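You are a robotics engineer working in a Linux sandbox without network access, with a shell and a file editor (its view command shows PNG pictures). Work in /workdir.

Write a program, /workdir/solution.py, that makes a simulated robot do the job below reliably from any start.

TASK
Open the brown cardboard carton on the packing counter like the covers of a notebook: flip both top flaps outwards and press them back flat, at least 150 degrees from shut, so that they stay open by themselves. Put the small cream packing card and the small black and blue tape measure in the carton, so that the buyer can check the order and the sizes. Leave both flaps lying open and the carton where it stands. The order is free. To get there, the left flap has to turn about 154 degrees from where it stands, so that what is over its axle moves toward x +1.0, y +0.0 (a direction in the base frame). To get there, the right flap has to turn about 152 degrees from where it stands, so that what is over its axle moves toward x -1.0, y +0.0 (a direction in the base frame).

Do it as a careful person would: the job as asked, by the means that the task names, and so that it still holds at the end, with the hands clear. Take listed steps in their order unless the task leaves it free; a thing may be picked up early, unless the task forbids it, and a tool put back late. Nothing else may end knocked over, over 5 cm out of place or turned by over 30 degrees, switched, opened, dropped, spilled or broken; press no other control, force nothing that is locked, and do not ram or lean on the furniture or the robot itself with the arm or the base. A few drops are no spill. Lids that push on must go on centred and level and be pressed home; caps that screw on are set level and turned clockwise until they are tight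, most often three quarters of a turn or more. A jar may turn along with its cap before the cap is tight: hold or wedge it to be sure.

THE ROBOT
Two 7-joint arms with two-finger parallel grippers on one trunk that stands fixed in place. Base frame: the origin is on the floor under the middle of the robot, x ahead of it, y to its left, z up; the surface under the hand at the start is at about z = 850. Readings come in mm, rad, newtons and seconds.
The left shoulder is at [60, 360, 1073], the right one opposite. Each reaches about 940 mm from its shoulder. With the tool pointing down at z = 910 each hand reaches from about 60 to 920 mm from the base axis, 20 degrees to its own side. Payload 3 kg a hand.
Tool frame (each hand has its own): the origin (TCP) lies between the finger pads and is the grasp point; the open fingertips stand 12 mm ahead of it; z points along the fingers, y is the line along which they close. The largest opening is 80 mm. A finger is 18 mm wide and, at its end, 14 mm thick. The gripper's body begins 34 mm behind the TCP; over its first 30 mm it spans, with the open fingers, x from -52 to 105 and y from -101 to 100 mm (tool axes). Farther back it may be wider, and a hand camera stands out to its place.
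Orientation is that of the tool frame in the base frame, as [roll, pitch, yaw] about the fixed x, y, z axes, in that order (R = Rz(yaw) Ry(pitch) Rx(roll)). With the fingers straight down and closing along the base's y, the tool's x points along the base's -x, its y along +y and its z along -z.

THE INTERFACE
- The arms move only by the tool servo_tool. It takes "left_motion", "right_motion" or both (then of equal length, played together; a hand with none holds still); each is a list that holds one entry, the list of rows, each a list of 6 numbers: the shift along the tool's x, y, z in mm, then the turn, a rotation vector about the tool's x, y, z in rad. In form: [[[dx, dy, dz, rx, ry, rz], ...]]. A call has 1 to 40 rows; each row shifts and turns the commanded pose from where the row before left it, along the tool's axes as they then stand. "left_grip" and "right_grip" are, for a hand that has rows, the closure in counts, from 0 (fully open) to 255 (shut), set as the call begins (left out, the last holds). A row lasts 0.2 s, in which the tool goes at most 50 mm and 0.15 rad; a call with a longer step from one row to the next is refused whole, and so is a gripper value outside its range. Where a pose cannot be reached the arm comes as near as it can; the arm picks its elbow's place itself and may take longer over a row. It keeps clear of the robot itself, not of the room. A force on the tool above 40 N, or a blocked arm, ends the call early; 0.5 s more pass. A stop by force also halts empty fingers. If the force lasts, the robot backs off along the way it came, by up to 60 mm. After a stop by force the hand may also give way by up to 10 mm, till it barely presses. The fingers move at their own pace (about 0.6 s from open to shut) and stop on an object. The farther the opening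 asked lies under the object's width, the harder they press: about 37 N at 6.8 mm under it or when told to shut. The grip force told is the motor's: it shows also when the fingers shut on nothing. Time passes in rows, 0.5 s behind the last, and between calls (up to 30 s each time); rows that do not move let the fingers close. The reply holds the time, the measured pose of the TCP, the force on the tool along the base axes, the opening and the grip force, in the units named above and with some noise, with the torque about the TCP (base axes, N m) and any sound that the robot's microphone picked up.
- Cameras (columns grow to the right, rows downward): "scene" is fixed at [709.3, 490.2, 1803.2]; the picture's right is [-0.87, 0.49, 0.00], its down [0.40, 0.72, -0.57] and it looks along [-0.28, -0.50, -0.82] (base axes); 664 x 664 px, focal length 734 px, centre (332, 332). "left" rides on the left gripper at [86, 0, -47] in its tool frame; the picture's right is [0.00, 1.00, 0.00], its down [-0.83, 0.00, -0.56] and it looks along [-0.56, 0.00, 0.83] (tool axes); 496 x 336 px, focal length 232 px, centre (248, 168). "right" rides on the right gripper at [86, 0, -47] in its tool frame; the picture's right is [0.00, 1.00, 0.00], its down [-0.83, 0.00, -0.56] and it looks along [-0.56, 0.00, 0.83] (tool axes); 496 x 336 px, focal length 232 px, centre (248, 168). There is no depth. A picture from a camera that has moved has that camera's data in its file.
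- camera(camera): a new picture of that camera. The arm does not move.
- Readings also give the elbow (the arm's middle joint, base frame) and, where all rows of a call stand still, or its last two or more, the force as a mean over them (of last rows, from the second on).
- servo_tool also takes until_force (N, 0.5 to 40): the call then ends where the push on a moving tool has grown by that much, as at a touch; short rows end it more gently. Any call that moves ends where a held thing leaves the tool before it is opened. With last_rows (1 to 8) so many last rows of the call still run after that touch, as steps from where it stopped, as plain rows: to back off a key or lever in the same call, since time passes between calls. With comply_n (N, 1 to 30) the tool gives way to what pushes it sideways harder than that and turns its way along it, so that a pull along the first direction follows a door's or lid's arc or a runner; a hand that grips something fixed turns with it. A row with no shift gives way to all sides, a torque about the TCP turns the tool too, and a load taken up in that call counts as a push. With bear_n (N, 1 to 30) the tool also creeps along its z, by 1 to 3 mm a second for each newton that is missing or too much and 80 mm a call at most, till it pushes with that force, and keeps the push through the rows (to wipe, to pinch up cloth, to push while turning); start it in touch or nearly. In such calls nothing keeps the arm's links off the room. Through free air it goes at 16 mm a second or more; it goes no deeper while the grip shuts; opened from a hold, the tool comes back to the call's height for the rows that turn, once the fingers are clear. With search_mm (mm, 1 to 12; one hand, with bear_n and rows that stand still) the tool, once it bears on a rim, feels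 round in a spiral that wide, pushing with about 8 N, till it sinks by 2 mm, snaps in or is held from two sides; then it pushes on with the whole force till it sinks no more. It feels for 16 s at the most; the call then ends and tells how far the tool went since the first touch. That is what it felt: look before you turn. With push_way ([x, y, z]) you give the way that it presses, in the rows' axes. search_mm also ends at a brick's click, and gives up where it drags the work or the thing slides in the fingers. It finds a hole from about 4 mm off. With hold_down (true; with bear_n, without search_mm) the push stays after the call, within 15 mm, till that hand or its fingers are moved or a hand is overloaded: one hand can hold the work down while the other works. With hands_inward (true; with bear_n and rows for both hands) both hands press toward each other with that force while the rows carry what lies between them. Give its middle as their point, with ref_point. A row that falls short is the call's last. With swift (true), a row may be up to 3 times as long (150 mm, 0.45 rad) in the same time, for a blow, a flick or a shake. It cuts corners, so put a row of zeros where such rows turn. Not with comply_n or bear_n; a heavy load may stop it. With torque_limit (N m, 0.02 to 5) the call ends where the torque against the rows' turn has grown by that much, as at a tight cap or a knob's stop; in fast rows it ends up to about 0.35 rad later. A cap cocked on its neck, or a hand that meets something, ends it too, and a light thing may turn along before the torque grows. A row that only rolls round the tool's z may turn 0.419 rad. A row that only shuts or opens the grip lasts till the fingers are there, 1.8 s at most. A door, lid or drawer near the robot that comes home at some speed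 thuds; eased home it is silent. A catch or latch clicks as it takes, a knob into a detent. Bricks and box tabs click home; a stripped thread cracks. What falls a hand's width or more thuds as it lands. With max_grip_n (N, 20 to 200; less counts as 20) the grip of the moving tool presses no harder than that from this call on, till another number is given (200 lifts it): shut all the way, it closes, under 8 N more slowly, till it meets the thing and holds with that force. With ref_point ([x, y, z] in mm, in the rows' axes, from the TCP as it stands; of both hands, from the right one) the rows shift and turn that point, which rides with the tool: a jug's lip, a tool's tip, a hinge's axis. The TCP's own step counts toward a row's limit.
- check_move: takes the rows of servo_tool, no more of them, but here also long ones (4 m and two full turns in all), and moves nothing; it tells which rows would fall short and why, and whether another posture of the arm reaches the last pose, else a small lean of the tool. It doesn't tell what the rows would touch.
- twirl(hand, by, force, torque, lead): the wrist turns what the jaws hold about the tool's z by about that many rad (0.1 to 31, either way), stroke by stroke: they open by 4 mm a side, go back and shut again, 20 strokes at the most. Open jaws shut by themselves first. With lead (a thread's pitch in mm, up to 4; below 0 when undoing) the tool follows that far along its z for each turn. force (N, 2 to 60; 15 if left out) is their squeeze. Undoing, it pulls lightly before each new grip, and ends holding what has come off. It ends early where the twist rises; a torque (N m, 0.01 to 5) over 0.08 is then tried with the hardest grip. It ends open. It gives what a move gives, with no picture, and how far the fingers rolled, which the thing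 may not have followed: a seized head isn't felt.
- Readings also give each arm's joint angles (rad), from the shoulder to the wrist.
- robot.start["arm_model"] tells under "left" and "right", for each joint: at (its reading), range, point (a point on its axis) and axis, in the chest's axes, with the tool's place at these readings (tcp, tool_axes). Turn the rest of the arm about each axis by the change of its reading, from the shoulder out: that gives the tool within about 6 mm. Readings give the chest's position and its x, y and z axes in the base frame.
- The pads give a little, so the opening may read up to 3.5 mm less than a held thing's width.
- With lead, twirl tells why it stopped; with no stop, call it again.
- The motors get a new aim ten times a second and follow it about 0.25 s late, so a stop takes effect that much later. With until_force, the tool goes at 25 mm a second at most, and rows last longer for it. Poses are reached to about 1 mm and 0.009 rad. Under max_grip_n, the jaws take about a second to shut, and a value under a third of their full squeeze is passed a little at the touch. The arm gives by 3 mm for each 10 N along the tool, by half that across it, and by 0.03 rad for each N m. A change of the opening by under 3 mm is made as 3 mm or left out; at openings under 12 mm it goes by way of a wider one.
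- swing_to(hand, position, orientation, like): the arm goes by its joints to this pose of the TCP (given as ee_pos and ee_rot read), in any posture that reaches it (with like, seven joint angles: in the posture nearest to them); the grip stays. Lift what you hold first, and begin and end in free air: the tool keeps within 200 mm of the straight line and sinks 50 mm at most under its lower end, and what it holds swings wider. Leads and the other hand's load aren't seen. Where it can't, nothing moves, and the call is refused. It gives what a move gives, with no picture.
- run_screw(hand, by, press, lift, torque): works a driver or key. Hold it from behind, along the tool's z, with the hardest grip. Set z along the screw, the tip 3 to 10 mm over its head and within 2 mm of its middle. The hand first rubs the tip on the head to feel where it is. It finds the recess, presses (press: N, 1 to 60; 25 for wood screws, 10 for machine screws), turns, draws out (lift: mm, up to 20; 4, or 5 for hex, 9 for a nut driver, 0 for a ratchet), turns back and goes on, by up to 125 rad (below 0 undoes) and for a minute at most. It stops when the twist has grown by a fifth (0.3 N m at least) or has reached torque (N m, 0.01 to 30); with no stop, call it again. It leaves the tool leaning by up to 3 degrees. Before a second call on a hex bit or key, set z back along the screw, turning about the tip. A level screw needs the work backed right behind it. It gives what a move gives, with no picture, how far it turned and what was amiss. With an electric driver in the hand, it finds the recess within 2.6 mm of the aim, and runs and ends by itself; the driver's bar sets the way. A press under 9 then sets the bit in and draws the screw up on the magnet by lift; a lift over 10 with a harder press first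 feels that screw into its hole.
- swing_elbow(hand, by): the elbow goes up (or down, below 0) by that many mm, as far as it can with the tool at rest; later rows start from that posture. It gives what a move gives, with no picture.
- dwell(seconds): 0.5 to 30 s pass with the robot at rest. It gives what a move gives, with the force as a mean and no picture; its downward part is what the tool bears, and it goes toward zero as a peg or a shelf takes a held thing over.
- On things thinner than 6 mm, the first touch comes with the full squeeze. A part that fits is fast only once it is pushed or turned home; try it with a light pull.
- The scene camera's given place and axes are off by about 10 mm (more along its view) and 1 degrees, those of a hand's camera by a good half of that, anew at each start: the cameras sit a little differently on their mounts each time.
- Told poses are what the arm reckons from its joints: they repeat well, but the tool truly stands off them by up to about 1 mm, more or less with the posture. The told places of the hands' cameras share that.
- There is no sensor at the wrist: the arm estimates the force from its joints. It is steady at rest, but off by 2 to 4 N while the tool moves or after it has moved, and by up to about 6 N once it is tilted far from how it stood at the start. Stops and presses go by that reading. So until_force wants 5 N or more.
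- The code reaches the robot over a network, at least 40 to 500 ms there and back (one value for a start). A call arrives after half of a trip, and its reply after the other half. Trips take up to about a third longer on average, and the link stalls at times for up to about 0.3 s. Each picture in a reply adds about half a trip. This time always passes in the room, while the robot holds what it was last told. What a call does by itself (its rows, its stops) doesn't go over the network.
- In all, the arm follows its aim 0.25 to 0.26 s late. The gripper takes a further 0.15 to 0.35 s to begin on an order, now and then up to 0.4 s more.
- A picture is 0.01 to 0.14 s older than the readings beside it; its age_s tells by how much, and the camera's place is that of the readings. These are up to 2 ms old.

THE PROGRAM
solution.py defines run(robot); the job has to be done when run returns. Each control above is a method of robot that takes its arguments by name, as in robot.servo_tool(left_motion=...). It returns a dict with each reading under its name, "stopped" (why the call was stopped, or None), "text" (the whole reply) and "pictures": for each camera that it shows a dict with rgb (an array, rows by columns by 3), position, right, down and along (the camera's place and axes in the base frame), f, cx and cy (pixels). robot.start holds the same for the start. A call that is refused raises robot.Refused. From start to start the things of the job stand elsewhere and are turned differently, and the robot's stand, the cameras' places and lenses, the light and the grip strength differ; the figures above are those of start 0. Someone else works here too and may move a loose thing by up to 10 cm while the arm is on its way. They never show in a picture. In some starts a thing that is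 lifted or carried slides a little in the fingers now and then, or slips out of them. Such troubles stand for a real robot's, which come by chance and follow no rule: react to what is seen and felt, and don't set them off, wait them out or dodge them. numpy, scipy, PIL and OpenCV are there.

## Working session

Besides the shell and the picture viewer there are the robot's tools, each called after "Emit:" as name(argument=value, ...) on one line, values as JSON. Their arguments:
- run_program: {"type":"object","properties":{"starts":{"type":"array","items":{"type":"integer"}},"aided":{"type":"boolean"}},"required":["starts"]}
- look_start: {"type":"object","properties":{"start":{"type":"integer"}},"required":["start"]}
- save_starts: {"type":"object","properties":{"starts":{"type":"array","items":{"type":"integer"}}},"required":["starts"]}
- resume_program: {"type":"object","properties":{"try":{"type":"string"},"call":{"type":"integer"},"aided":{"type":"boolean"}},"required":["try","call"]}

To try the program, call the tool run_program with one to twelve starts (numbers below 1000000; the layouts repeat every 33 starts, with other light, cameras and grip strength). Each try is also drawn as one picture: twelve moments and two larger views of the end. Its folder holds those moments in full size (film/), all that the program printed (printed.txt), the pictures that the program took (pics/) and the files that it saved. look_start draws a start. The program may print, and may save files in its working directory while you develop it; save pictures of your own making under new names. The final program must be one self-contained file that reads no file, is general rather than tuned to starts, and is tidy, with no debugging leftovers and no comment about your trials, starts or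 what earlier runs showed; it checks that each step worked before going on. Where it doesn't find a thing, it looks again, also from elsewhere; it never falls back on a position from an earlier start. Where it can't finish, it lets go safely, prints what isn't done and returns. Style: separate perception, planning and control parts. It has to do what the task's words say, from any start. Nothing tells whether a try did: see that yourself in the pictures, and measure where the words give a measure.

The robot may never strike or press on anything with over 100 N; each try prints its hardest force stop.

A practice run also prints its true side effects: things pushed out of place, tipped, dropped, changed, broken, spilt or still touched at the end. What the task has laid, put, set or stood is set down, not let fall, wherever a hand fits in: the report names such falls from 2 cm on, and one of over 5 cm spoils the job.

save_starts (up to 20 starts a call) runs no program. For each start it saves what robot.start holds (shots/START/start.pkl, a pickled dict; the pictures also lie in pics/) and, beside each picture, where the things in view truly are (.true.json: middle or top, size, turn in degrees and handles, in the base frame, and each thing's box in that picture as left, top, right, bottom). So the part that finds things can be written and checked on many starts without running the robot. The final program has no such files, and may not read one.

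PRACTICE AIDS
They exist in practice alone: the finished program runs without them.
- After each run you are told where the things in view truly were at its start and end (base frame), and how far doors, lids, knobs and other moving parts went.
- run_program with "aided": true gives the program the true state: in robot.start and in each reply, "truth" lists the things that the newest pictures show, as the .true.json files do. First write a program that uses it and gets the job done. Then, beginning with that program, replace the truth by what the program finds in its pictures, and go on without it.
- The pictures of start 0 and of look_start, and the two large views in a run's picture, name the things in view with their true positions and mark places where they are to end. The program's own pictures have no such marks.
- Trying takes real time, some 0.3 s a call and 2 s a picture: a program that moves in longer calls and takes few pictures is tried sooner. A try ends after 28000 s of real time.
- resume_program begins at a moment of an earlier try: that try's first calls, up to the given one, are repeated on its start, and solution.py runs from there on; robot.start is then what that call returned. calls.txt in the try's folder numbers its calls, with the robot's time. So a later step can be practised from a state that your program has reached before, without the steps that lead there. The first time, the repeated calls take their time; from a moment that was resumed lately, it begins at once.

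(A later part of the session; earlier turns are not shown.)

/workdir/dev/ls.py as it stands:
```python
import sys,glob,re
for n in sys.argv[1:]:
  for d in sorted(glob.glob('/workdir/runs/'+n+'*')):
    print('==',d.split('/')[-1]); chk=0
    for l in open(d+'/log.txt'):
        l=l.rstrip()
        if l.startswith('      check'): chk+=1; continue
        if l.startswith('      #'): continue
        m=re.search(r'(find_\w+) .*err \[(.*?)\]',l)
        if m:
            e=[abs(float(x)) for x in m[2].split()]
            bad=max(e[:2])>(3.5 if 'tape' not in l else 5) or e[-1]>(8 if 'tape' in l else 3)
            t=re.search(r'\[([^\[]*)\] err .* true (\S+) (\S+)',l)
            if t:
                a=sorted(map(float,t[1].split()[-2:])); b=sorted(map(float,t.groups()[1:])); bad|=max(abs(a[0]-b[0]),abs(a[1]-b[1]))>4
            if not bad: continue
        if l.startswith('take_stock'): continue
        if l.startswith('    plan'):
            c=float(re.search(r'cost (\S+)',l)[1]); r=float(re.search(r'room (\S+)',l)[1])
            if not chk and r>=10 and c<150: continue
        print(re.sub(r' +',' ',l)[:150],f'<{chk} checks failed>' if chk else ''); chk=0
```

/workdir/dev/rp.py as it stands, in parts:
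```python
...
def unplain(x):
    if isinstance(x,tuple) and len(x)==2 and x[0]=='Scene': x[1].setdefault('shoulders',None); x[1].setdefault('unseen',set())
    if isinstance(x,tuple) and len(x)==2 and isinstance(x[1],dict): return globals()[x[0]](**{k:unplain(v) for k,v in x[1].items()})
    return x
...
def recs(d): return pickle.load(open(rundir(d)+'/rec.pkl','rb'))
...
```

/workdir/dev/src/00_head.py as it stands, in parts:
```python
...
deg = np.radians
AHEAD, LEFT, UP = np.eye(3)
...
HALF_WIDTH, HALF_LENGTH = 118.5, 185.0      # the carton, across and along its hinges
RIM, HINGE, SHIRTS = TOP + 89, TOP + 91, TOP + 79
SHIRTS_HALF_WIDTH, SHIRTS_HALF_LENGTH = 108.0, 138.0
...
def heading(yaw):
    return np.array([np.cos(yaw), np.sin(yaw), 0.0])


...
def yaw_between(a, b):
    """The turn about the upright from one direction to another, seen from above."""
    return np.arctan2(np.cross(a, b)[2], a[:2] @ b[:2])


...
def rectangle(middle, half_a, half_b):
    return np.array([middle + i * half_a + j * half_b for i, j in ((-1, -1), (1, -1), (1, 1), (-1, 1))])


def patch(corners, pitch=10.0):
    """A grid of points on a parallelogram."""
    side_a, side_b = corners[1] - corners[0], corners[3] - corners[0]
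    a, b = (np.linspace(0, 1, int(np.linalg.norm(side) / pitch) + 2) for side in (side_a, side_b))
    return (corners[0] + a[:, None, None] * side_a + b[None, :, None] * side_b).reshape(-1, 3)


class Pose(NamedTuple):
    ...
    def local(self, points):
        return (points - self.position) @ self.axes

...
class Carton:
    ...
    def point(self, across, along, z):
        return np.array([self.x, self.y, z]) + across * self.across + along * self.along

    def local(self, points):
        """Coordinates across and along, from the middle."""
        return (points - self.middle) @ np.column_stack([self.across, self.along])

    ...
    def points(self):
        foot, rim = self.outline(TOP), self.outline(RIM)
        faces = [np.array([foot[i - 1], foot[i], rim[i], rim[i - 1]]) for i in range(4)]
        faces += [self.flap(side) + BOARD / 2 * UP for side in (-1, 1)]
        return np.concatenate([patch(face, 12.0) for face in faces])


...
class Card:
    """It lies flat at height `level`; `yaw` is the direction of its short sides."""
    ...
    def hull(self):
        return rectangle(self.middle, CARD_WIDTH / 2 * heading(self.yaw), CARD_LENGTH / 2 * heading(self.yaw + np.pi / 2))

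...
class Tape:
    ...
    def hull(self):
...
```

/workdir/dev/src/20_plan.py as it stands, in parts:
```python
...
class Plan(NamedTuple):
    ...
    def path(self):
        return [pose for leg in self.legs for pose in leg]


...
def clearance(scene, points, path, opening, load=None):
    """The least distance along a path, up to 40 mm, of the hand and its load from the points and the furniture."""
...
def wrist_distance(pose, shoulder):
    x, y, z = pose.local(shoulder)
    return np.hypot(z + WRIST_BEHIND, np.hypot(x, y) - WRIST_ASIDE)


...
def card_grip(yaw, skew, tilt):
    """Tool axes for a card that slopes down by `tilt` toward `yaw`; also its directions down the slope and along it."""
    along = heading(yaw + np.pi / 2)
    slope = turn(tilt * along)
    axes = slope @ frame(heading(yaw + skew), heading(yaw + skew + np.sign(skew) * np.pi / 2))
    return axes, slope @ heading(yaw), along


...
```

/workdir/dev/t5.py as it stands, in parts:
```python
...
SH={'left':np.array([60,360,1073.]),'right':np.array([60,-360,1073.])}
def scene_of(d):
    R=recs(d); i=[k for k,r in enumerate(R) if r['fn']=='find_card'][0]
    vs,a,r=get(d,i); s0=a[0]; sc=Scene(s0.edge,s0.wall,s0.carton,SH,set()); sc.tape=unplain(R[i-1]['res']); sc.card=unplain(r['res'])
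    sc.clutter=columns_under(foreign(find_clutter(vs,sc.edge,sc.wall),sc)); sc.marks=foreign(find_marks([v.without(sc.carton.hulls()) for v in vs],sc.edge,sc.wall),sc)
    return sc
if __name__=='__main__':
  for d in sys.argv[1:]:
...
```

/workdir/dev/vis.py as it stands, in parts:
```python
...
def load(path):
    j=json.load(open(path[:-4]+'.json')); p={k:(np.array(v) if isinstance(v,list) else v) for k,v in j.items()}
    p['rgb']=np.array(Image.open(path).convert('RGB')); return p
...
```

Emit:
run_program(starts=[5,9,11,12,0,1,2,6,8,13,14,15], aided=true)

```text
start 5: the program ran to its end; ended at 195 s after 126 calls; force stops 0; side effects: none; picture: runs/039_start5/film.png
truly, at the start (base frame, mm): left flap middle [632.0, 68.0, 952.0], turned to 10.8 degrees (shut 0.0, open 170.0); right flap middle [532.0, -6.0, 954.0], turned to 12.9 degrees (shut 0.0, open 170.0); packing card middle [460.0, -370.0, 850.0], turned -90.0 degrees; unsealed red-marked Brivenn t-shirt carton middle [582.0, 31.0, 895.0], turned -144.0 degrees; tape measure middle [637.0, 382.0, 883.0], turned 116.0 degrees; rubber stamp middle [630.0, -280.0, 889.0], turned -90.0 degrees; lid middle [850.0, 150.0, 1060.0], turned -90.0 degrees; ink pad middle [810.0, -270.0, 858.0], turned -90.0 degrees; bagged t-shirt middle [582.0, 28.0, 917.0]; cash box key middle [706.0, -509.0, 886.0], turned to 0.0 degrees (shut 0.0, open 90.0); cash box lid middle [791.0, -510.0, 913.0], turned to -0.0 degrees (shut 0.0, open 105.0); iron plug middle [935.0, 490.0, 1050.0], turned -90.0 degrees; cash box middle [790.0, -510.0, 880.0], turned 90.0 degrees; water bottle middle [850.0, 150.0, 956.0], turned -90.0 degrees; tape dispenser middle [860.0, -70.0, 886.0], turned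 -90.0 degrees
truly, at the end (base frame, mm): left flap middle [721.0, 136.0, 955.0], turned to 166.2 degrees (shut 0.0, open 170.0); right flap middle [441.0, -73.0, 954.0], turned to 167.1 degrees (shut 0.0, open 170.0); packing card middle [620.0, 15.0, 930.0], turned -48.0 degrees; unsealed red-marked Brivenn t-shirt carton middle [582.0, 31.0, 895.0], turned -143.0 degrees; tape measure middle [486.0, 62.0, 962.0], turned 127.0 degrees; rubber stamp middle [630.0, -280.0, 889.0], turned -90.0 degrees
truly, parts that move: left flap turns from 0 (shut) to 170 (open) degrees: 10.8 at the start, 3 to 166.2 on the way, 166.2 at the end; right flap turns from 0 (shut) to 170 (open) degrees: 12.9 at the start, 12.9 to 167.1 on the way, 167.1 at the end; cash box key turns from 0 (shut) to 90 (open) degrees: 0 at the start, 0 to 0 on the way, 0 at the end; cash box lid turns from 0 (shut) to 105 (open) degrees: -0 at the start, -0 to -0 on the way, -0 at the end; top packing counter drawer slides from 0 (shut) to 488 (open) mm: 0 at the start, 0 to 0 on the way, 0 at the end
Done.

start 9: the program ran to its end; ended at 187 s after 114 calls; force stops 0; side effects: packing card was let fall 2 cm into its place; picture: runs/039_start9/film.png
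truly, at the start (base frame, mm): left flap middle [570.0, 160.0, 952.0], turned to 10.8 degrees (shut 0.0, open 170.0); right flap middle [452.0, 120.0, 954.0], turned to 12.9 degrees (shut 0.0, open 170.0); packing card middle [410.0, -270.0, 850.0], turned -90.0 degrees; unsealed red-marked Brivenn t-shirt carton middle [511.0, 140.0, 895.0], turned -161.0 degrees; tape measure middle [523.0, 477.0, 883.0], turned 178.0 degrees; lid middle [800.0, 250.0, 1060.0], turned -90.0 degrees; bagged t-shirt middle [510.0, 137.0, 917.0]; bagged t-shirt middle [510.0, 140.0, 892.0]; bagged t-shirt middle [510.0, 143.0, 867.0]; water bottle middle [800.0, 250.0, 956.0], turned -90.0 degrees; tumbler middle [800.0, 370.0, 896.0], turned -90.0 degrees; rubber stamp middle [580.0, -180.0, 889.0], turned -90.0 degrees
truly, at the end (base frame, mm): left flap middle [675.0, 197.0, 955.0], turned to 166.1 degrees (shut 0.0, open 170.0); right flap middle [345.0, 83.0, 954.0], turned to 167.3 degrees (shut 0.0, open 170.0); packing card middle [559.0, 105.0, 930.0], turned -76.0 degrees; unsealed red-marked Brivenn t-shirt carton middle [510.0, 140.0, 895.0], turned -161.0 degrees; tape measure middle [421.0, 221.0, 962.0], turned -160.0 degrees; rubber stamp middle [580.0, -180.0, 889.0], turned -90.0 degrees
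truly, parts that move: left flap turns from 0 (shut) to 170 (open) degrees: 10.8 at the start, 1.9 to 166.1 on the way, 166.1 at the end; right flap turns from 0 (shut) to 170 (open) degrees: 12.9 at the start, 12.9 to 167.3 on the way, 167.3 at the end; cash box key turns from 0 (shut) to 90 (open) degrees: 0 at the start, 0 to 0 on the way, 0 at the end; cash box lid turns from 0 (shut) to 105 (open) degrees: -0 at the start, -0 to -0 on the way, -0 at the end; iron heat dial turns from 0 (shut) to 270 (open) degrees: 0 at the start, 0 to 0 on the way, 0 at the end; top packing counter drawer slides from 0 (shut) to 488 (open) mm: 0 at the start, 0 to 0 on the way, 0 at the end
Done.

start 11: the program ran to its end; ended at 204 s after 126 calls; force stops 0; side effects: none; picture: runs/039_start11/film.png
truly, at the start (base frame, mm): left flap middle [600.0, -29.0, 952.0], turned to 10.8 degrees (shut 0.0, open 170.0); right flap middle [536.0, 77.0, 954.0], turned to 12.9 degrees (shut 0.0, open 170.0); packing card middle [460.0, -370.0, 850.0], turned -90.0 degrees; unsealed red-marked Brivenn t-shirt carton middle [568.0, 24.0, 895.0], turned 121.0 degrees; tape measure middle [558.0, 361.0, 883.0], turned -73.0 degrees; lid middle [850.0, 150.0, 1060.0], turned -90.0 degrees; bagged t-shirt middle [565.0, 25.0, 917.0]; bagged t-shirt middle [568.0, 25.0, 892.0]; rubber stamp middle [630.0, -280.0, 889.0], turned -90.0 degrees; bagged t-shirt middle [571.0, 26.0, 867.0]; water bottle middle [850.0, 150.0, 956.0], turned -90.0 degrees; tumbler middle [850.0, 270.0, 896.0], turned -90.0 degrees
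truly, at the end (base frame, mm): left flap middle [658.0, -126.0, 953.0], turned to 168.3 degrees (shut 0.0, open 170.0); right flap middle [477.0, 174.0, 955.0], turned to 166.1 degrees (shut 0.0, open 170.0); packing card middle [552.0, 32.0, 930.0], turned -80.0 degrees; unsealed red-marked Brivenn t-shirt carton middle [567.0, 24.0, 895.0], turned 121.0 degrees; tape measure middle [689.0, 29.0, 961.0], turned -58.0 degrees; rubber stamp middle [630.0, -280.0, 889.0], turned -90.0 degrees
truly, parts that move: left flap turns from 0 (shut) to 170 (open) degrees: 10.8 at the start, 10.8 to 168.3 on the way, 168.3 at the end; right flap turns from 0 (shut) to 170 (open) degrees: 12.9 at the start, 0.7 to 166.1 on the way, 166.1 at the end; cash box key turns from 0 (shut) to 90 (open) degrees: 0 at the start, 0 to 0 on the way, 0 at the end; cash box lid turns from 0 (shut) to 105 (open) degrees: -0 at the start, -0 to -0 on the way, -0 at the end; top packing counter drawer slides from 0 (shut) to 488 (open) mm: 0 at the start, 0 to 0 on the way, 0 at the end
Done.

start 12: the program ran to its end; ended at 507 s after 331 calls; force stops 0; side effects: none; picture: runs/039_start12/film.png
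truly, at the start (base frame, mm): left flap middle [684.0, -97.0, 952.0], turned to 10.8 degrees (shut 0.0, open 170.0); right flap middle [642.0, 20.0, 954.0], turned to 12.9 degrees (shut 0.0, open 170.0); packing card middle [560.0, -470.0, 850.0], turned -90.0 degrees; unsealed red-marked Brivenn t-shirt carton middle [663.0, -39.0, 895.0], turned 110.0 degrees; tape measure middle [706.0, 213.0, 883.0], turned 3.0 degrees; bagged t-shirt middle [660.0, -38.0, 917.0]
truly, at the end (base frame, mm): left flap middle [724.0, -202.0, 953.0], turned to 167.6 degrees (shut 0.0, open 170.0); right flap middle [602.0, 126.0, 956.0], turned to 164.8 degrees (shut 0.0, open 170.0); packing card middle [749.0, -12.0, 948.0], turned -104.0 degrees; unsealed red-marked Brivenn t-shirt carton middle [663.0, -38.0, 895.0], turned 110.0 degrees; tape measure middle [614.0, -119.0, 961.0], turned 21.0 degrees
truly, parts that move: left flap turns from 0 (shut) to 170 (open) degrees: 10.8 at the start, 10.8 to 167.6 on the way, 167.6 at the end; right flap turns from 0 (shut) to 170 (open) degrees: 12.9 at the start, 1.4 to 164.8 on the way, 164.8 at the end; top packing counter drawer slides from 0 (shut) to 488 (open) mm: 0 at the start, 0 to 0 on the way, 0 at the end; cash box key turns from 0 (shut) to 90 (open) degrees: 0 at the start, 0 to 0 on the way, 0 at the end; cash box lid turns from 0 (shut) to 105 (open) degrees: -0 at the start, -0 to -0 on the way, -0 at the end; iron heat dial turns from 0 (shut) to 270 (open) degrees: 0 at the start, 0 to 0 on the way, 0 at the end; desk fan speed dial turns from 0 (shut) to 120 (open) degrees: 0 at the start, 0 to 0 on the way, 0 at the end; desk fan vanes turns from 0 (shut) to 180 (open) degrees: 0 at the start, 0 to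 0 on the way, 0 at the end
put the tape measure in: it has slipped out of the fingers
put the card in: the card is not where it was
put the card in: the card is not in sight
put the card in: the card is not in sight
put the card in: the card is not in sight
put the card in: the card is not in sight
put the card in: the card is not in sight
put the card in: the card is not in sight
Not done: put the card in

start 0: the program ran to its end; ended at 297 s after 179 calls; force stops 0; side effects: packing card was let fall 4 cm into its place; picture: runs/039_start0/film.png
truly, at the start (base frame, mm): left flap middle [582.0, 100.0, 952.0], turned to 10.8 degrees (shut 0.0, open 170.0); right flap middle [458.0, 100.0, 954.0], turned to 12.9 degrees (shut 0.0, open 170.0); packing card middle [410.0, -320.0, 850.0], turned -90.0 degrees; unsealed red-marked Brivenn t-shirt carton middle [520.0, 100.0, 895.0], turned -180.0 degrees; tape measure middle [413.0, 384.0, 883.0], turned -16.0 degrees; rubber stamp middle [580.0, -230.0, 889.0], turned -90.0 degrees; lid middle [800.0, 200.0, 1060.0], turned -90.0 degrees; bagged t-shirt middle [518.0, 98.0, 917.0]; ink pad middle [760.0, -220.0, 858.0], turned -90.0 degrees
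truly, at the end (base frame, mm): left flap middle [695.0, 98.0, 952.0], turned to 168.8 degrees (shut 0.0, open 170.0); right flap middle [345.0, 103.0, 955.0], turned to 165.9 degrees (shut 0.0, open 170.0); packing card middle [519.0, 76.0, 930.0], turned -45.0 degrees; unsealed red-marked Brivenn t-shirt carton middle [520.0, 100.0, 895.0], turned 179.0 degrees; tape measure middle [579.0, 184.0, 961.0], turned -90.0 degrees; rubber stamp middle [580.0, -230.0, 889.0], turned -90.0 degrees
truly, parts that move: left flap turns from 0 (shut) to 170 (open) degrees: 10.8 at the start, 10.6 to 168.8 on the way, 168.8 at the end; right flap turns from 0 (shut) to 170 (open) degrees: 12.9 at the start, -0 to 165.9 on the way, 165.9 at the end; cash box key turns from 0 (shut) to 90 (open) degrees: 0 at the start, 0 to 0 on the way, 0 at the end; cash box lid turns from 0 (shut) to 105 (open) degrees: -0 at the start, -0 to -0 on the way, -0 at the end; top packing counter drawer slides from 0 (shut) to 488 (open) mm: 0 at the start, 0 to 0 on the way, 0 at the end
put the tape measure in: the tape is not where it was
put the card in: it has slipped out of the fingers
Done.

start 1: the program ran to its end; ended at 191 s after 114 calls; force stops 0; side effects: packing card was let fall 3 cm into its place; picture: runs/039_start1/film.png
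truly, at the start (base frame, mm): left flap middle [599.0, 110.0, 952.0], turned to 10.8 degrees (shut 0.0, open 170.0); right flap middle [475.0, 102.0, 954.0], turned to 12.9 degrees (shut 0.0, open 170.0); packing card middle [410.0, -320.0, 850.0], turned -90.0 degrees; unsealed red-marked Brivenn t-shirt carton middle [537.0, 106.0, 895.0], turned -176.0 degrees; tape measure middle [332.0, 260.0, 883.0], turned 47.0 degrees; bagged t-shirt middle [535.0, 104.0, 917.0]; bagged t-shirt middle [536.0, 107.0, 892.0]; lid middle [800.0, 200.0, 1060.0], turned -90.0 degrees; rubber stamp middle [580.0, -230.0, 889.0], turned -90.0 degrees; water bottle middle [800.0, 200.0, 956.0], turned -90.0 degrees
truly, at the end (base frame, mm): left flap middle [711.0, 114.0, 953.0], turned to 167.9 degrees (shut 0.0, open 170.0); right flap middle [362.0, 98.0, 956.0], turned to 164.8 degrees (shut 0.0, open 170.0); packing card middle [604.0, 92.0, 938.0], turned -31.0 degrees; unsealed red-marked Brivenn t-shirt carton middle [536.0, 106.0, 895.0], turned -177.0 degrees; tape measure middle [593.0, 192.0, 961.0], turned 93.0 degrees; rubber stamp middle [580.0, -230.0, 889.0], turned -90.0 degrees
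truly, parts that move: left flap turns from 0 (shut) to 170 (open) degrees: 10.8 at the start, 10.8 to 167.9 on the way, 167.9 at the end; right flap turns from 0 (shut) to 170 (open) degrees: 12.9 at the start, -0 to 164.8 on the way, 164.8 at the end; cash box key turns from 0 (shut) to 90 (open) degrees: 0 at the start, 0 to 0 on the way, 0 at the end; cash box lid turns from 0 (shut) to 105 (open) degrees: -0 at the start, -0 to -0 on the way, -0 at the end; iron heat dial turns from 0 (shut) to 270 (open) degrees: 0 at the start, 0 to 0 on the way, 0 at the end; top packing counter drawer slides from 0 (shut) to 488 (open) mm: 0 at the start, 0 to 0 on the way, 0 at the end
Done.

start 2: the program ran to its end; ended at 213 s after 133 calls; force stops 0; side effects: none; picture: runs/039_start2/film.png
truly, at the start (base frame, mm): left flap middle [582.0, 50.0, 952.0], turned to 10.8 degrees (shut 0.0, open 170.0); right flap middle [458.0, 50.0, 954.0], turned to 12.9 degrees (shut 0.0, open 170.0); packing card middle [410.0, -370.0, 850.0], turned -90.0 degrees; unsealed red-marked Brivenn t-shirt carton middle [520.0, 50.0, 895.0], turned -180.0 degrees; tape measure middle [469.0, 274.0, 883.0], turned 171.0 degrees; rubber stamp middle [580.0, -280.0, 889.0], turned -90.0 degrees; ink pad middle [760.0, -270.0, 858.0], turned -90.0 degrees; lid middle [800.0, 150.0, 1060.0], turned -90.0 degrees; bagged t-shirt middle [518.0, 48.0, 917.0]; tape dispenser middle [810.0, -70.0, 886.0], turned -90.0 degrees; bagged t-shirt middle [519.0, 51.0, 892.0]; bagged t-shirt middle [520.0, 53.0, 867.0]; cash box lid middle [741.0, -510.0, 913.0], turned to -0.0 degrees (shut 0.0, open 105.0)
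truly, at the end (base frame, mm): left flap middle [690.0, 51.0, 951.0], turned to 169.5 degrees (shut 0.0, open 170.0); right flap middle [340.0, 51.0, 955.0], turned to 165.6 degrees (shut 0.0, open 170.0); packing card middle [552.0, 29.0, 930.0], turned -80.0 degrees; unsealed red-marked Brivenn t-shirt carton middle [514.0, 51.0, 895.0], turned -180.0 degrees; tape measure middle [457.0, 156.0, 962.0], turned 180.0 degrees; rubber stamp middle [580.0, -280.0, 889.0], turned -90.0 degrees
truly, parts that move: left flap turns from 0 (shut) to 170 (open) degrees: 10.8 at the start, 10.8 to 169.5 on the way, 169.5 at the end; right flap turns from 0 (shut) to 170 (open) degrees: 12.9 at the start, -0 to 165.6 on the way, 165.6 at the end; cash box lid turns from 0 (shut) to 105 (open) degrees: -0 at the start, -0 to -0 on the way, -0 at the end; cash box key turns from 0 (shut) to 90 (open) degrees: 0 at the start, 0 to 0 on the way, 0 at the end; top packing counter drawer slides from 0 (shut) to 488 (open) mm: 0 at the start, 0 to 0 on the way, 0 at the end
put the tape measure in: the tape is not where it was
Done.

start 6: the program ran to its end; ended at 204 s after 129 calls; force stops 0; side effects: none; picture: runs/039_start6/film.png
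truly, at the start (base frame, mm): left flap middle [645.0, 139.0, 952.0], turned to 10.8 degrees (shut 0.0, open 170.0); right flap middle [615.0, 19.0, 954.0], turned to 12.9 degrees (shut 0.0, open 170.0); packing card middle [510.0, -370.0, 850.0], turned -90.0 degrees; unsealed red-marked Brivenn t-shirt carton middle [630.0, 79.0, 895.0], turned -104.0 degrees; tape measure middle [633.0, 372.0, 883.0], turned 65.0 degrees; rubber stamp middle [680.0, -280.0, 889.0], turned -90.0 degrees; bagged t-shirt middle [631.0, 77.0, 917.0]; bagged t-shirt middle [629.0, 79.0, 892.0]
truly, at the end (base frame, mm): left flap middle [672.0, 250.0, 955.0], turned to 166.0 degrees (shut 0.0, open 170.0); right flap middle [590.0, -90.0, 953.0], turned to 168.0 degrees (shut 0.0, open 170.0); packing card middle [623.0, 79.0, 930.0], turned -92.0 degrees; unsealed red-marked Brivenn t-shirt carton middle [631.0, 80.0, 895.0], turned -104.0 degrees; tape measure middle [516.0, 49.0, 962.0], turned 76.0 degrees; rubber stamp middle [680.0, -280.0, 889.0], turned -90.0 degrees
truly, parts that move: left flap turns from 0 (shut) to 170 (open) degrees: 10.8 at the start, 2.9 to 166 on the way, 166 at the end; right flap turns from 0 (shut) to 170 (open) degrees: 12.9 at the start, 12.9 to 168 on the way, 168 at the end; cash box key turns from 0 (shut) to 90 (open) degrees: 0 at the start, 0 to 0 on the way, 0 at the end; top packing counter drawer slides from 0 (shut) to 488 (open) mm: 0 at the start, 0 to 0 on the way, 0 at the end; iron heat dial turns from 0 (shut) to 270 (open) degrees: 0 at the start, 0 to 0 on the way, 0 at the end; cash box lid turns from 0 (shut) to 105 (open) degrees: -0 at the start, -0 to -0 on the way, -0 at the end
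put the card in: the card is not where it was
Done.

start 8: the program ran to its end; ended at 211 s after 141 calls; force stops 0; side effects: none; picture: runs/039_start8/film.png
truly, at the start (base frame, mm): left flap middle [492.0, 30.0, 952.0], turned to 10.8 degrees (shut 0.0, open 170.0); right flap middle [406.0, 119.0, 954.0], turned to 12.9 degrees (shut 0.0, open 170.0); packing card middle [360.0, -370.0, 850.0], turned -90.0 degrees; unsealed red-marked Brivenn t-shirt carton middle [449.0, 74.0, 895.0], turned 134.0 degrees; tape measure middle [640.0, 385.0, 883.0], turned -116.0 degrees; lid middle [750.0, 150.0, 1060.0], turned -90.0 degrees; bagged t-shirt middle [446.0, 74.0, 917.0]; bagged t-shirt middle [449.0, 75.0, 892.0]; bagged t-shirt middle [451.0, 76.0, 867.0]; rubber stamp middle [530.0, -280.0, 889.0], turned -90.0 degrees; water bottle middle [750.0, 150.0, 956.0], turned -90.0 degrees; ink pad middle [710.0, -270.0, 858.0], turned -90.0 degrees; tumbler middle [750.0, 270.0, 896.0], turned -90.0 degrees; tape dispenser middle [760.0, -70.0, 886.0], turned -90.0 degrees
truly, at the end (base frame, mm): left flap middle [569.0, -51.0, 953.0], turned to 167.7 degrees (shut 0.0, open 170.0); right flap middle [327.0, 201.0, 956.0], turned to 165.1 degrees (shut 0.0, open 170.0); packing card middle [424.0, 47.0, 930.0], turned -29.0 degrees; unsealed red-marked Brivenn t-shirt carton middle [448.0, 75.0, 895.0], turned 134.0 degrees; tape measure middle [470.0, 173.0, 962.0], turned -137.0 degrees
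truly, parts that move: left flap turns from 0 (shut) to 170 (open) degrees: 10.8 at the start, 10.8 to 167.7 on the way, 167.7 at the end; right flap turns from 0 (shut) to 170 (open) degrees: 12.9 at the start, 1 to 165.1 on the way, 165.1 at the end; cash box key turns from 0 (shut) to 90 (open) degrees: 0 at the start, 0 to 0 on the way, 0 at the end; cash box lid turns from 0 (shut) to 105 (open) degrees: -0 at the start, -0 to -0 on the way, -0 at the end; top packing counter drawer slides from 0 (shut) to 488 (open) mm: 0 at the start, 0 to 0 on the way, 0 at the end; iron heat dial turns from 0 (shut) to 270 (open) degrees: 0 at the start, 0 to 0 on the way, 0 at the end
put the card in: the card is not where it was
Done.

start 13: the program ran to its end; ended at 239 s after 126 calls; force stops 0; side effects: none; picture: runs/039_start13/film.png
truly, at the start (base frame, mm): left flap middle [639.0, 33.0, 952.0], turned to 10.8 degrees (shut 0.0, open 170.0); right flap middle [518.0, 4.0, 954.0], turned to 12.9 degrees (shut 0.0, open 170.0); packing card middle [410.0, -370.0, 850.0], turned -90.0 degrees; unsealed red-marked Brivenn t-shirt carton middle [579.0, 18.0, 895.0], turned -167.0 degrees; tape measure middle [409.0, 377.0, 883.0], turned -135.0 degrees; lid middle [800.0, 150.0, 1060.0], turned -90.0 degrees; rubber stamp middle [580.0, -280.0, 889.0], turned -90.0 degrees; iron plug middle [885.0, 490.0, 1050.0], turned -90.0 degrees; ink pad middle [760.0, -270.0, 858.0], turned -90.0 degrees; water bottle middle [800.0, 150.0, 956.0], turned -90.0 degrees; pen pot middle [810.0, 410.0, 899.0], turned -90.0 degrees; bagged t-shirt middle [578.0, 16.0, 917.0]; tumbler middle [800.0, 270.0, 896.0], turned -90.0 degrees; cash box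 key middle [656.0, -509.0, 886.0], turned to 0.0 degrees (shut 0.0, open 90.0); cash box lid middle [741.0, -510.0, 913.0], turned to -0.0 degrees (shut 0.0, open 105.0); bagged t-shirt middle [578.0, 19.0, 892.0]
truly, at the end (base frame, mm): left flap middle [746.0, 58.0, 955.0], turned to 165.3 degrees (shut 0.0, open 170.0); right flap middle [407.0, -24.0, 956.0], turned to 164.8 degrees (shut 0.0, open 170.0); packing card middle [601.0, -7.0, 930.0], turned -73.0 degrees; unsealed red-marked Brivenn t-shirt carton middle [576.0, 17.0, 895.0], turned -166.0 degrees; tape measure middle [498.0, 106.0, 962.0], turned -169.0 degrees; rubber stamp middle [580.0, -280.0, 889.0], turned -90.0 degrees; lid middle [823.0, 155.0, 1061.0], turned -90.0 degrees
truly, parts that move: left flap turns from 0 (shut) to 170 (open) degrees: 10.8 at the start, 10.8 to 165.9 on the way, 165.3 at the end; right flap turns from 0 (shut) to 170 (open) degrees: 12.9 at the start, -0 to 164.8 on the way, 164.8 at the end; cash box key turns from 0 (shut) to 90 (open) degrees: 0 at the start, 0 to 0 on the way, 0 at the end; cash box lid turns from 0 (shut) to 105 (open) degrees: -0 at the start, -0 to -0 on the way, -0 at the end; top packing counter drawer slides from 0 (shut) to 488 (open) mm: 0 at the start, 0 to 0 on the way, 0 at the end
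Done.

start 14: the program ran to its end; ended at 199 s after 128 calls; force stops 0; side effects: none; picture: runs/039_start14/film.png
truly, at the start (base frame, mm): left flap middle [706.0, 50.0, 952.0], turned to 10.8 degrees (shut 0.0, open 170.0); right flap middle [584.0, 26.0, 954.0], turned to 12.9 degrees (shut 0.0, open 170.0); packing card middle [510.0, -370.0, 850.0], turned -90.0 degrees; unsealed red-marked Brivenn t-shirt carton middle [645.0, 38.0, 895.0], turned -169.0 degrees; tape measure middle [501.0, 350.0, 883.0], turned 20.0 degrees; bagged t-shirt middle [644.0, 36.0, 917.0]; rubber stamp middle [680.0, -280.0, 889.0], turned -90.0 degrees; bagged t-shirt middle [644.0, 39.0, 892.0]; lid middle [900.0, 150.0, 1060.0], turned -90.0 degrees; bagged t-shirt middle [645.0, 41.0, 867.0]
truly, at the end (base frame, mm): left flap middle [816.0, 74.0, 953.0], turned to 168.2 degrees (shut 0.0, open 170.0); right flap middle [475.0, 3.0, 957.0], turned to 164.2 degrees (shut 0.0, open 170.0); packing card middle [718.0, -15.0, 937.0], turned -162.0 degrees; unsealed red-marked Brivenn t-shirt carton middle [645.0, 39.0, 895.0], turned -168.0 degrees; tape measure middle [569.0, 130.0, 962.0], turned 12.0 degrees; rubber stamp middle [680.0, -280.0, 889.0], turned -90.0 degrees
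truly, parts that move: left flap turns from 0 (shut) to 170 (open) degrees: 10.8 at the start, 10.8 to 168.2 on the way, 168.2 at the end; right flap turns from 0 (shut) to 170 (open) degrees: 12.9 at the start, -0 to 164.2 on the way, 164.2 at the end; cash box key turns from 0 (shut) to 90 (open) degrees: 0 at the start, 0 to 0 on the way, 0 at the end; top packing counter drawer slides from 0 (shut) to 488 (open) mm: 0 at the start, 0 to 0 on the way, 0 at the end; cash box lid turns from 0 (shut) to 105 (open) degrees: -0 at the start, -0 to -0 on the way, -0 at the end
put the tape measure in: it has slipped out of the fingers
Done.

start 15: the program ran to its end; ended at 237 s after 128 calls; force stops 0; side effects: packing card was let fall 3 cm into its place; picture: runs/039_start15/film.png
truly, at the start (base frame, mm): left flap middle [532.0, -50.0, 952.0], turned to 10.8 degrees (shut 0.0, open 170.0); right flap middle [408.0, -50.0, 954.0], turned to 12.9 degrees (shut 0.0, open 170.0); packing card middle [360.0, -470.0, 850.0], turned -90.0 degrees; unsealed red-marked Brivenn t-shirt carton middle [470.0, -50.0, 895.0], turned -180.0 degrees; tape measure middle [401.0, 195.0, 883.0], turned -120.0 degrees; lid middle [750.0, 50.0, 1060.0], turned -90.0 degrees; water bottle middle [750.0, 50.0, 956.0], turned -90.0 degrees; bagged t-shirt middle [468.0, -52.0, 917.0]; bagged t-shirt middle [469.0, -49.0, 892.0]; rubber stamp middle [530.0, -380.0, 889.0], turned -90.0 degrees; tumbler middle [750.0, 170.0, 896.0], turned -90.0 degrees; bagged t-shirt middle [470.0, -47.0, 867.0]; ink pad middle [710.0, -370.0, 858.0], turned -90.0 degrees; iron plug middle [835.0, 390.0, 1050.0], turned -90.0 degrees; pen pot middle [760.0, 310.0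, 899.0], turned -90.0 degrees; cash box lid middle [691.0, -610.0, 913.0], turned to -0.0 degrees (shut 0.0, open 105.0)
truly, at the end (base frame, mm): left flap middle [642.0, -53.0, 951.0], turned to 169.7 degrees (shut 0.0, open 170.0); right flap middle [292.0, -47.0, 956.0], turned to 165.3 degrees (shut 0.0, open 170.0); packing card middle [555.0, -50.0, 940.0], turned -136.0 degrees; unsealed red-marked Brivenn t-shirt carton middle [467.0, -50.0, 895.0], turned 179.0 degrees; tape measure middle [530.0, 54.0, 961.0], turned -180.0 degrees; rubber stamp middle [530.0, -380.0, 889.0], turned -90.0 degrees
truly, parts that move: left flap turns from 0 (shut) to 170 (open) degrees: 10.8 at the start, 10.8 to 169.7 on the way, 169.7 at the end; right flap turns from 0 (shut) to 170 (open) degrees: 12.9 at the start, 0.1 to 165.3 on the way, 165.3 at the end; cash box lid turns from 0 (shut) to 105 (open) degrees: -0 at the start, -0 to -0 on the way, -0 at the end; cash box key turns from 0 (shut) to 90 (open) degrees: 0 at the start, 0 to 0 on the way, 0 at the end; top packing counter drawer slides from 0 (shut) to 488 (open) mm: 0 at the start, 0 to 0 on the way, 0 at the end
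put the tape measure in: it has slipped out of the fingers
Done.
```

```bash
cd /workdir; for d in runs/039_*; do echo == $d $(grep "card before\|card after" $d/log.txt | tr -s ' '); grep -B3 "card before" $d/log.txt | grep "#" | sed -n '2p' | cut -c1-140; done; python3 dev/ls.py 039_start12 039_start0 039_start13 | head -70
```

```text
== runs/039_start0 card before [529.0, 81.0, 967.0] 60 [932.0, 1003.0] card after [519.0, 76.0, 930.0] 1 [929.0, 931.0]
      #168 281.7 r 25 [498.5  81.8 986.9] F [1.0, -1.5, 0.5] w 0.0 q [ 0.6  0.2  0.2  2.2 -1.3  0.5 -0.6] ez 1367.0 stopped in row 25 (right
== runs/039_start1 card before [575.0, 82.0, 967.0] 60 [932.0, 1002.0] card after [604.0, 92.0, 939.0] 8 [929.0, 948.0]
      #103 176.6 r 26 [546.3  91.  983.7] F [1.6, -2.3, 4.5] w 0.2 q [ 0.3  0.4  0.7  2.  -1.4  1.  -0.4] ez 1334.9 stopped in row 26 (right
== runs/039_start11 card before [551.0, 19.0, 968.0] 60 [932.0, 1004.0] card after [552.0, 32.0, 930.0] 0 [929.0, 931.0]
      #115 190.3 r 26 [553.3 -12.2 988.4] F [-1.5, 0.8, 4.9] w 0.4 q [0.5 0.2 0.  2.2 1.2 0.8 0.4] ez 1368.0 stopped in row 25 (right hand):
== runs/039_start12 card before [751.0, -11.0, 948.0] 61 [890.0, 1006.0] card after [751.0, -12.0, 948.0] 63 [889.0, 1007.0]
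      #130 227.8 r 29 [723.  -15.3 992.2] F [-4.4, -2.4, 1.9] w 0.0 q [0.3 0.5 0.2 1.8 0.9 0.3 1. ] ez 1312.1 stopped in row 22 (right hand)
== runs/039_start13 card before [627.0, -3.0, 968.0] 60 [931.0, 1005.0] card after [610.0, -4.0, 950.0] 33 [929.0, 971.0]
      #115 219.9 r 25 [618.9 -34.3 989.5] F [0.9, 0.5, 2.8] w 0.1 q [ 0.6  0.3 -0.2  2.1  1.5  0.8  0.4] ez 1354.9 stopped in row 22 (right 
== runs/039_start14 card before [693.0, 13.0, 968.0] 60 [932.0, 1004.0] card after [717.0, -20.0, 959.0] 15 [941.0, 978.0]
      #117 185.2 r 25 [686.4 -15.6 984.4] F [-0.3, 0.4, 4.3] w 0.3 q [ 0.6  0.4 -0.2  1.8  1.3  0.6  0.6] ez 1323.0 stopped in row 25 (right
== runs/039_start15 card before [506.0, -80.0, 966.0] 60 [930.0, 1002.0] card after [555.0, -50.0, 940.0] 9 [929.0, 950.0]
      #117 220.6 r 25 [ 498.8 -108.5  984.8] F [-1.5, -0.8, 5.1] w 0.1 q [ 0.4 -0.1  0.1  2.5  1.5  0.6  0.3] ez 1395.0 
== runs/039_start2 card before [557.0, 24.0, 968.0] 60 [931.0, 1005.0] card after [552.0, 29.0, 930.0] 0 [929.0, 930.0]
      #122 198.4 r 26 [546.3  -6.7 990.8] F [-1.4, -0.3, 1.3] w 0.0 q [ 0.6  0.1 -0.1  2.2  1.5  0.6  0.4] ez 1373.9 stopped in row 23 (righ
== runs/039_start5 card before [635.0, 28.0, 967.0] 60 [931.0, 1002.0] card after [625.0, 20.0, 948.0] 29 [929.0, 966.0]
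      #115 181.6 r 26 [640.4  -1.8 984.7] F [0.6, 1.8, 3.9] w 0.3 q [ 0.9  0.5 -0.6  1.8  1.3  1.1  0.4] ez 1314.0 stopped in row 26 (right 
== runs/039_start6 card before [648.0, 80.0, 966.0] 60 [930.0, 1001.0] card after [632.0, 81.0, 949.0] 30 [928.0, 969.0]
      #118 190.6 r 26 [632.6 106.7 986. ] F [-1.4, -0.3, 5.1] w 0.0 q [ 0.6  0.8  0.4  1.2 -1.   1.4 -0.3] ez 1240.9 
== runs/039_start8 card before [431.0, 64.0, 968.0] 60 [933.0, 1004.0] card after [427.0, 51.0, 949.0] 31 [929.0, 969.0]
      #130 197.0 r 25 [401.   65.8 985.7] F [1.8, -1.6, 3.6] w 0.0 q [-0.6 -0.7  1.6  2.5 -0.2  0.2 -1. ] ez 1310.9 stopped in row 25 (right
== runs/039_start9 card before [557.0, 126.0, 968.0] 60 [934.0, 1003.0] card after [559.0, 105.0, 930.0] 0 [929.0, 930.0]
      #103 173.4 r 25 [527.7 133.9 985.2] F [-0.8, 3.5, 2.3] w 0.2 q [ 0.3  0.5  0.7  1.9 -1.4  1.1 -0.4] ez 1321.2 
== 039_start12
open_flap 1 
put_tape 
 plan left [705.1 215. 971. ] z [-0.0, -0.0, -1.0] cost 221 room 8 open 54 2.8s 
 plan left [706. 214. 971.] z [-0.0, -0.0, -1.0] cost 221 room 7 open 54 1.8s 
 plan left [ 605.3 -123.5 1020. ] z [0.0, 0.0, -1.0] cost 213 room 26 open 54 0.8s 
 SETBACK it has slipped out of the fingers 
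put_tape 
 plan left [696.6 225.9 971. ] z [-0.0, -0.0, -1.0] cost 216 room 22 open 54 3.1s 
 plan left [697.3 224.5 971. ] z [-0.0, -0.0, -1.0] cost 216 room 20 open 54 1.5s 
 plan left [ 605.4 -123.4 1020. ] z [0.0, 0.0, -1.0] cost 211 room 26 open 54 0.8s 
open_flap -1 
put_card 
 [31] find_card 1 None 0.1s 
 card before [751.0, -11.0, 948.0] 61 [890.0, 1006.0] 
 card after [751.0, -12.0, 948.0] 63 [889.0, 1007.0] 
 [34] find_card 2 None 0.1s 
 [35] find_card 9 None 0.6s 
 [36] find_card 9 None 0.8s 
 [37] find_card 9 [589.9 827.1 850.5] -87 err [-159.1 839.1 -97.5 -73.3] 0.3s 
put_card 
 plan left [412.7 771.1 939.4] z [0.71, 0.5, -0.5] cost 227 room 23 open 80 4.3s 
 [38] find_card 1 None 0.1s 
 SETBACK the card is not where it was 
 [41] find_card 2 None 0.1s 
 [42] find_card 9 None 1.0s 
 [43] find_card 9 None 0.9s 
 [44] find_card 9 None 1.6s 
put_card 
 SETBACK the card is not in sight 
 [47] find_card 2 None 0.2s 
 [48] find_card 9 None 0.8s 
 [49] find_card 9 None 0.7s 
 [50] find_card 9 None 1.1s 
put_card 
 SETBACK the card is not in sight 
 [53] find_card 2 None 0.3s 
 [54] find_card 9 None 0.7s 
 [55] find_card 9 None 0.6s 
 [56] find_card 9 None 0.5s 
put_card 
 SETBACK the card is not in sight 
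 [59] find_card 2 None 0.2s 
put_card 
 SETBACK the card is not in sight 
 [62] find_card 2 None 0.2s 
put_card 
 SETBACK the card is not in sight 
 [65] find_card 2 None 0.2s 
put_card 
 SETBACK the card is not in sight 
 [68] find_card 2 None 0.4s 
END {'all': 329, 'servo_tool': 142, 'camera': 162, 'check_move': 27} 860s 
== 039_start0
open_flap 1 
put_tape 
 plan left [421.2 409.9 961.5] z [-0.09, -0.33, -0.94] cost 232 room 31 open 80 1.9s 
 plan left [420.6 410.3 961.5] z [-0.09, -0.33, -0.94] cost 232 room 32 open 80 1.4s 
 [8] find_tape 1 [418.2 402.7 866. ] 344 False err [ 5.2 18.7 -17. 0. ] 0.6s 
 SETBACK the tape is not where it was 
put_tape 
 plan left [421.6 409.7 961.5] z [-0.09, -0.33, -0.94] cost 232 room 31 open 80 2.7s 
 plan left [420.5 410.2 961.5] z [-0.09, -0.33, -0.94] cost 209 room 32 open 80 2.6s 
open_flap -1 
put_card 
 [28] find_card 1 None 0.1s 
 plan right [ 499.5 82.4 1058.4] z [0.65, 0.11, -0.75] cost 15 room 6 open 80 1.2s 
 SETBACK it has slipped out of the fingers 
put_card 
 plan right [ 455.4 -159.3 966.5] z [0.0, -0.0, -1.0] cost 195 room 17 open 26 1.6s 
```

```bash
cd /workdir/dev; cat > t13.py <<'EOF'
__name__='x'; exec(open('/workdir/dev/t5.py').read())
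import re
def final_scene(d):
    f=f'/tmp/sc_{d}.pkl'
    if os.path.exists(f): return unplain(pickle.load(open(f,'rb')))
    sc=scene_of(d); R=recs(d)
    i=[k for k,r in enumerate(R) if r['fn']=='find_card' and len(r['views'])==1][0]
    last=lambda fn: unplain([r for r in R[:i] if r['fn']==fn and r['res']][-1]['res'])
    sc.carton,sc.tape,sc.card=last('find_carton'),last('find_tape'),last('find_card')
    import dataclasses as dc
    pl=lambda x:(type(x).__name__,{f.name:pl(getattr(x,f.name)) for f in dc.fields(x)}) if dc.is_dataclass(x) else x
    pickle.dump(pl(sc),open(f,'wb')); return sc
RUNS=sorted({int(d.split('start')[1])%33:os.path.basename(d) for d in sorted(glob.glob('../runs/024_*')+glob.glob('../runs/039_*'))}.items())
EOF
cat > t14.py <<'EOF'
exec(open('/workdir/dev/t13.py').read())
from multiprocessing import Pool
def one(a):
    n,d=a; sc=final_scene(d); c=sc.carton; out=[]
    sh=patch(rectangle(c.point(0,0,SHIRTS),SHIRTS_HALF_WIDTH*c.across,SHIRTS_HALF_LENGTH*c.along),12.)
    pts=np.concatenate([sc.clutter,c.points(),sh])
    for skew in deg([30,46,-30,-46]):
      res=[]
      for tilt in deg([25,30,35,40,45]):
        best=None
        for yaw,ac,al in itertools.product(deg(np.arange(0,360,15)),(0,-30,30),(70,85,100,112,-70,-85,-100,-112)):
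            goal=Card(*c.point(ac,al,0)[:2],c.yaw+yaw,SHIRTS)
            if np.sign(al)*heading(goal.yaw)@c.along>0: continue
            if np.min([HALF_WIDTH,HALF_LENGTH]-np.abs(c.local(goal.hull())))<15: continue
            axes,slope,sw=card_grip(goal.yaw,skew,tilt)
            down=Pose(goal.middle+38*heading(goal.yaw)-np.sign(skew)*26*sw+5*UP-64*slope,axes)
            r=wrist_distance(down,SH['right'])
            if r>700 or r<220: continue
            room=clearance(sc,pts,[down],20)
            if room<5: continue
            bend=np.degrees(np.sign(skew)*yaw_between(down.position-SH['right'],axes[:,2]))
            k=(min(bend,45)-abs(al)*.2,bend,al,round(room))
            if best is None or k>best: best=k
        res.append('%d:%s'%(np.degrees(tilt)+.1,'-' if best is None else '%.0f/%d'%(best[1],best[2])))
      out.append('%+.0f '%np.degrees(skew)+' '.join(res))
    return '%2d (%.0f,%.0f,%.0f) '%(n,c.x,c.y,np.degrees(c.yaw))+' | '.join(out)
sys.modules['x']=sys.modules['__main__']
with Pool(os.cpu_count()) as p:
    for l in p.imap(one,RUNS): print(l,flush=True)
EOF
nproc; time OMP_NUM_THREADS=1 python3 t14.py
```

```text
2
 0 (520,101,-1) +30 25:- 30:- 35:- 40:77/-112 45:88/-70 | +46 25:- 30:- 35:- 40:- 45:- | -30 25:- 30:- 35:- 40:-28/-112 45:-6/-70 | -46 25:- 30:- 35:- 40:- 45:-
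 1 (536,106,3) +30 25:- 30:- 35:- 40:82/-112 45:96/-70 | +46 25:- 30:- 35:- 40:- 45:- | -30 25:- 30:- 35:- 40:-33/-112 45:-13/-70 | -46 25:- 30:- 35:- 40:- 45:-
 2 (512,52,0) +30 25:- 30:- 35:- 40:83/-112 45:96/-70 | +46 25:- 30:- 35:- 40:- 45:109/-70 | -30 25:- 30:- 35:- 40:-33/-112 45:-13/-70 | -46 25:- 30:- 35:- 40:- 45:-
 3 (600,59,3) +30 25:- 30:- 35:- 40:89/-112 45:102/-70 | +46 25:- 30:- 35:- 40:- 45:- | -30 25:- 30:- 35:- 40:-41/-112 45:-20/-70 | -46 25:- 30:- 35:- 40:- 45:-
 4 (534,61,-3) +30 25:- 30:- 35:- 40:79/-112 45:93/-70 | +46 25:- 30:- 35:- 40:- 45:- | -30 25:- 30:- 35:- 40:-29/-112 45:-9/-70 | -46 25:- 30:- 35:- 40:- 45:-
 5 (580,31,37) +30 25:- 30:- 35:- 40:123/-112 45:109/-100 | +46 25:- 30:- 35:- 40:- 45:-41/70 | -30 25:- 30:- 35:- 40:123/112 45:109/100 | -46 25:- 30:- 35:- 40:- 45:-
 6 (631,81,77) +30 25:- 30:- 35:- 40:-36/112 45:-14/70 | +46 25:- 30:- 35:- 40:- 45:-1/70 | -30 25:- 30:- 35:- 40:84/112 45:98/70 | -46 25:- 30:- 35:- 40:- 45:-
 7 (590,88,-20) +30 25:- 30:- 35:- 40:62/-112 45:76/-70 | +46 25:- 30:- 35:- 40:- 45:- | -30 25:- 30:- 35:- 40:-9/-112 45:8/-70 | -46 25:- 30:- 35:- 40:- 45:-
 8 (447,74,-46) +30 25:- 30:- 35:- 40:23/-112 45:40/-70 | +46 25:- 30:- 35:- 40:- 45:50/-70 | -30 25:- 30:- 35:- 40:34/-112 45:47/-70 | -46 25:- 30:- 35:- 40:- 45:-
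 9 (510,140,19) +30 25:- 30:- 35:- 40:-108/112 45:-85/70 | +46 25:- 30:- 35:- 40:- 45:-69/70 | -30 25:- 30:- 35:- 40:-48/-112 45:-26/-70 | -46 25:- 30:- 35:- 40:- 45:-
10 (671,-34,-3) +30 25:- 30:- 35:- 40:93/-112 45:106/-70 | +46 25:- 30:- 35:- 40:- 45:- | -30 25:- 30:- 35:- 40:-46/-112 45:-24/-70 | -46 25:- 30:- 35:- 40:- 45:-
11 (567,25,-59) +30 25:- 30:- 35:- 40:20/-112 45:38/-70 | +46 25:- 30:- 35:- 40:- 45:- | -30 25:- 30:- 35:- 40:35/-112 45:52/-70 | -46 25:- 30:- 35:- 40:- 45:-
12 (663,-37,-69) +30 25:- 30:- 35:- 40:18/-112 45:36/-70 | +46 25:- 30:- 35:- 40:- 45:47/-70 | -30 25:- 30:- 35:- 40:36/-112 45:50/-70 | -46 25:- 30:- 35:- 40:- 45:-
13 (576,17,14) +30 25:- 30:- 35:- 40:102/-112 45:114/-70 | +46 25:- 30:- 35:- 40:- 45:- | -30 25:- 30:- 35:- 40:-56/-112 45:-34/-70 | -46 25:- 30:- 35:- 40:- 45:-
14 (645,38,12) +30 25:- 30:- 35:- 40:101/-112 45:113/-70 | +46 25:- 30:- 35:- 40:- 45:- | -30 25:- 30:- 35:- 40:-55/-112 45:-34/-70 | -46 25:- 30:- 35:- 40:- 45:-
15 (466,-50,-1) +30 25:- 30:- 35:- 40:90/-112 45:102/-70 | +46 25:- 30:- 35:- 40:- 45:- | -30 25:- 30:- 35:- 40:-42/-112 45:174/70 | -46 25:- 30:- 35:- 40:- 45:-
23 (698,42,-61) +30 25:- 30:- 35:- 40:22/-112 45:40/-70 | +46 25:- 30:- 35:- 40:- 45:- | -30 25:- 30:- 35:- 40:31/-112 45:45/-70 | -46 25:- 30:- 35:- 40:- 45:-
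25 (707,-39,74) +30 25:- 30:- 35:- 40:-26/112 45:-5/70 | +46 25:- 30:- 35:- 40:- 45:8/70 | -30 25:- 30:- 35:- 40:76/112 45:90/70 | -46 25:- 30:- 35:- 40:- 45:-
real	1m58.975s
user	3m28.764s
sys	0m3.435s
```

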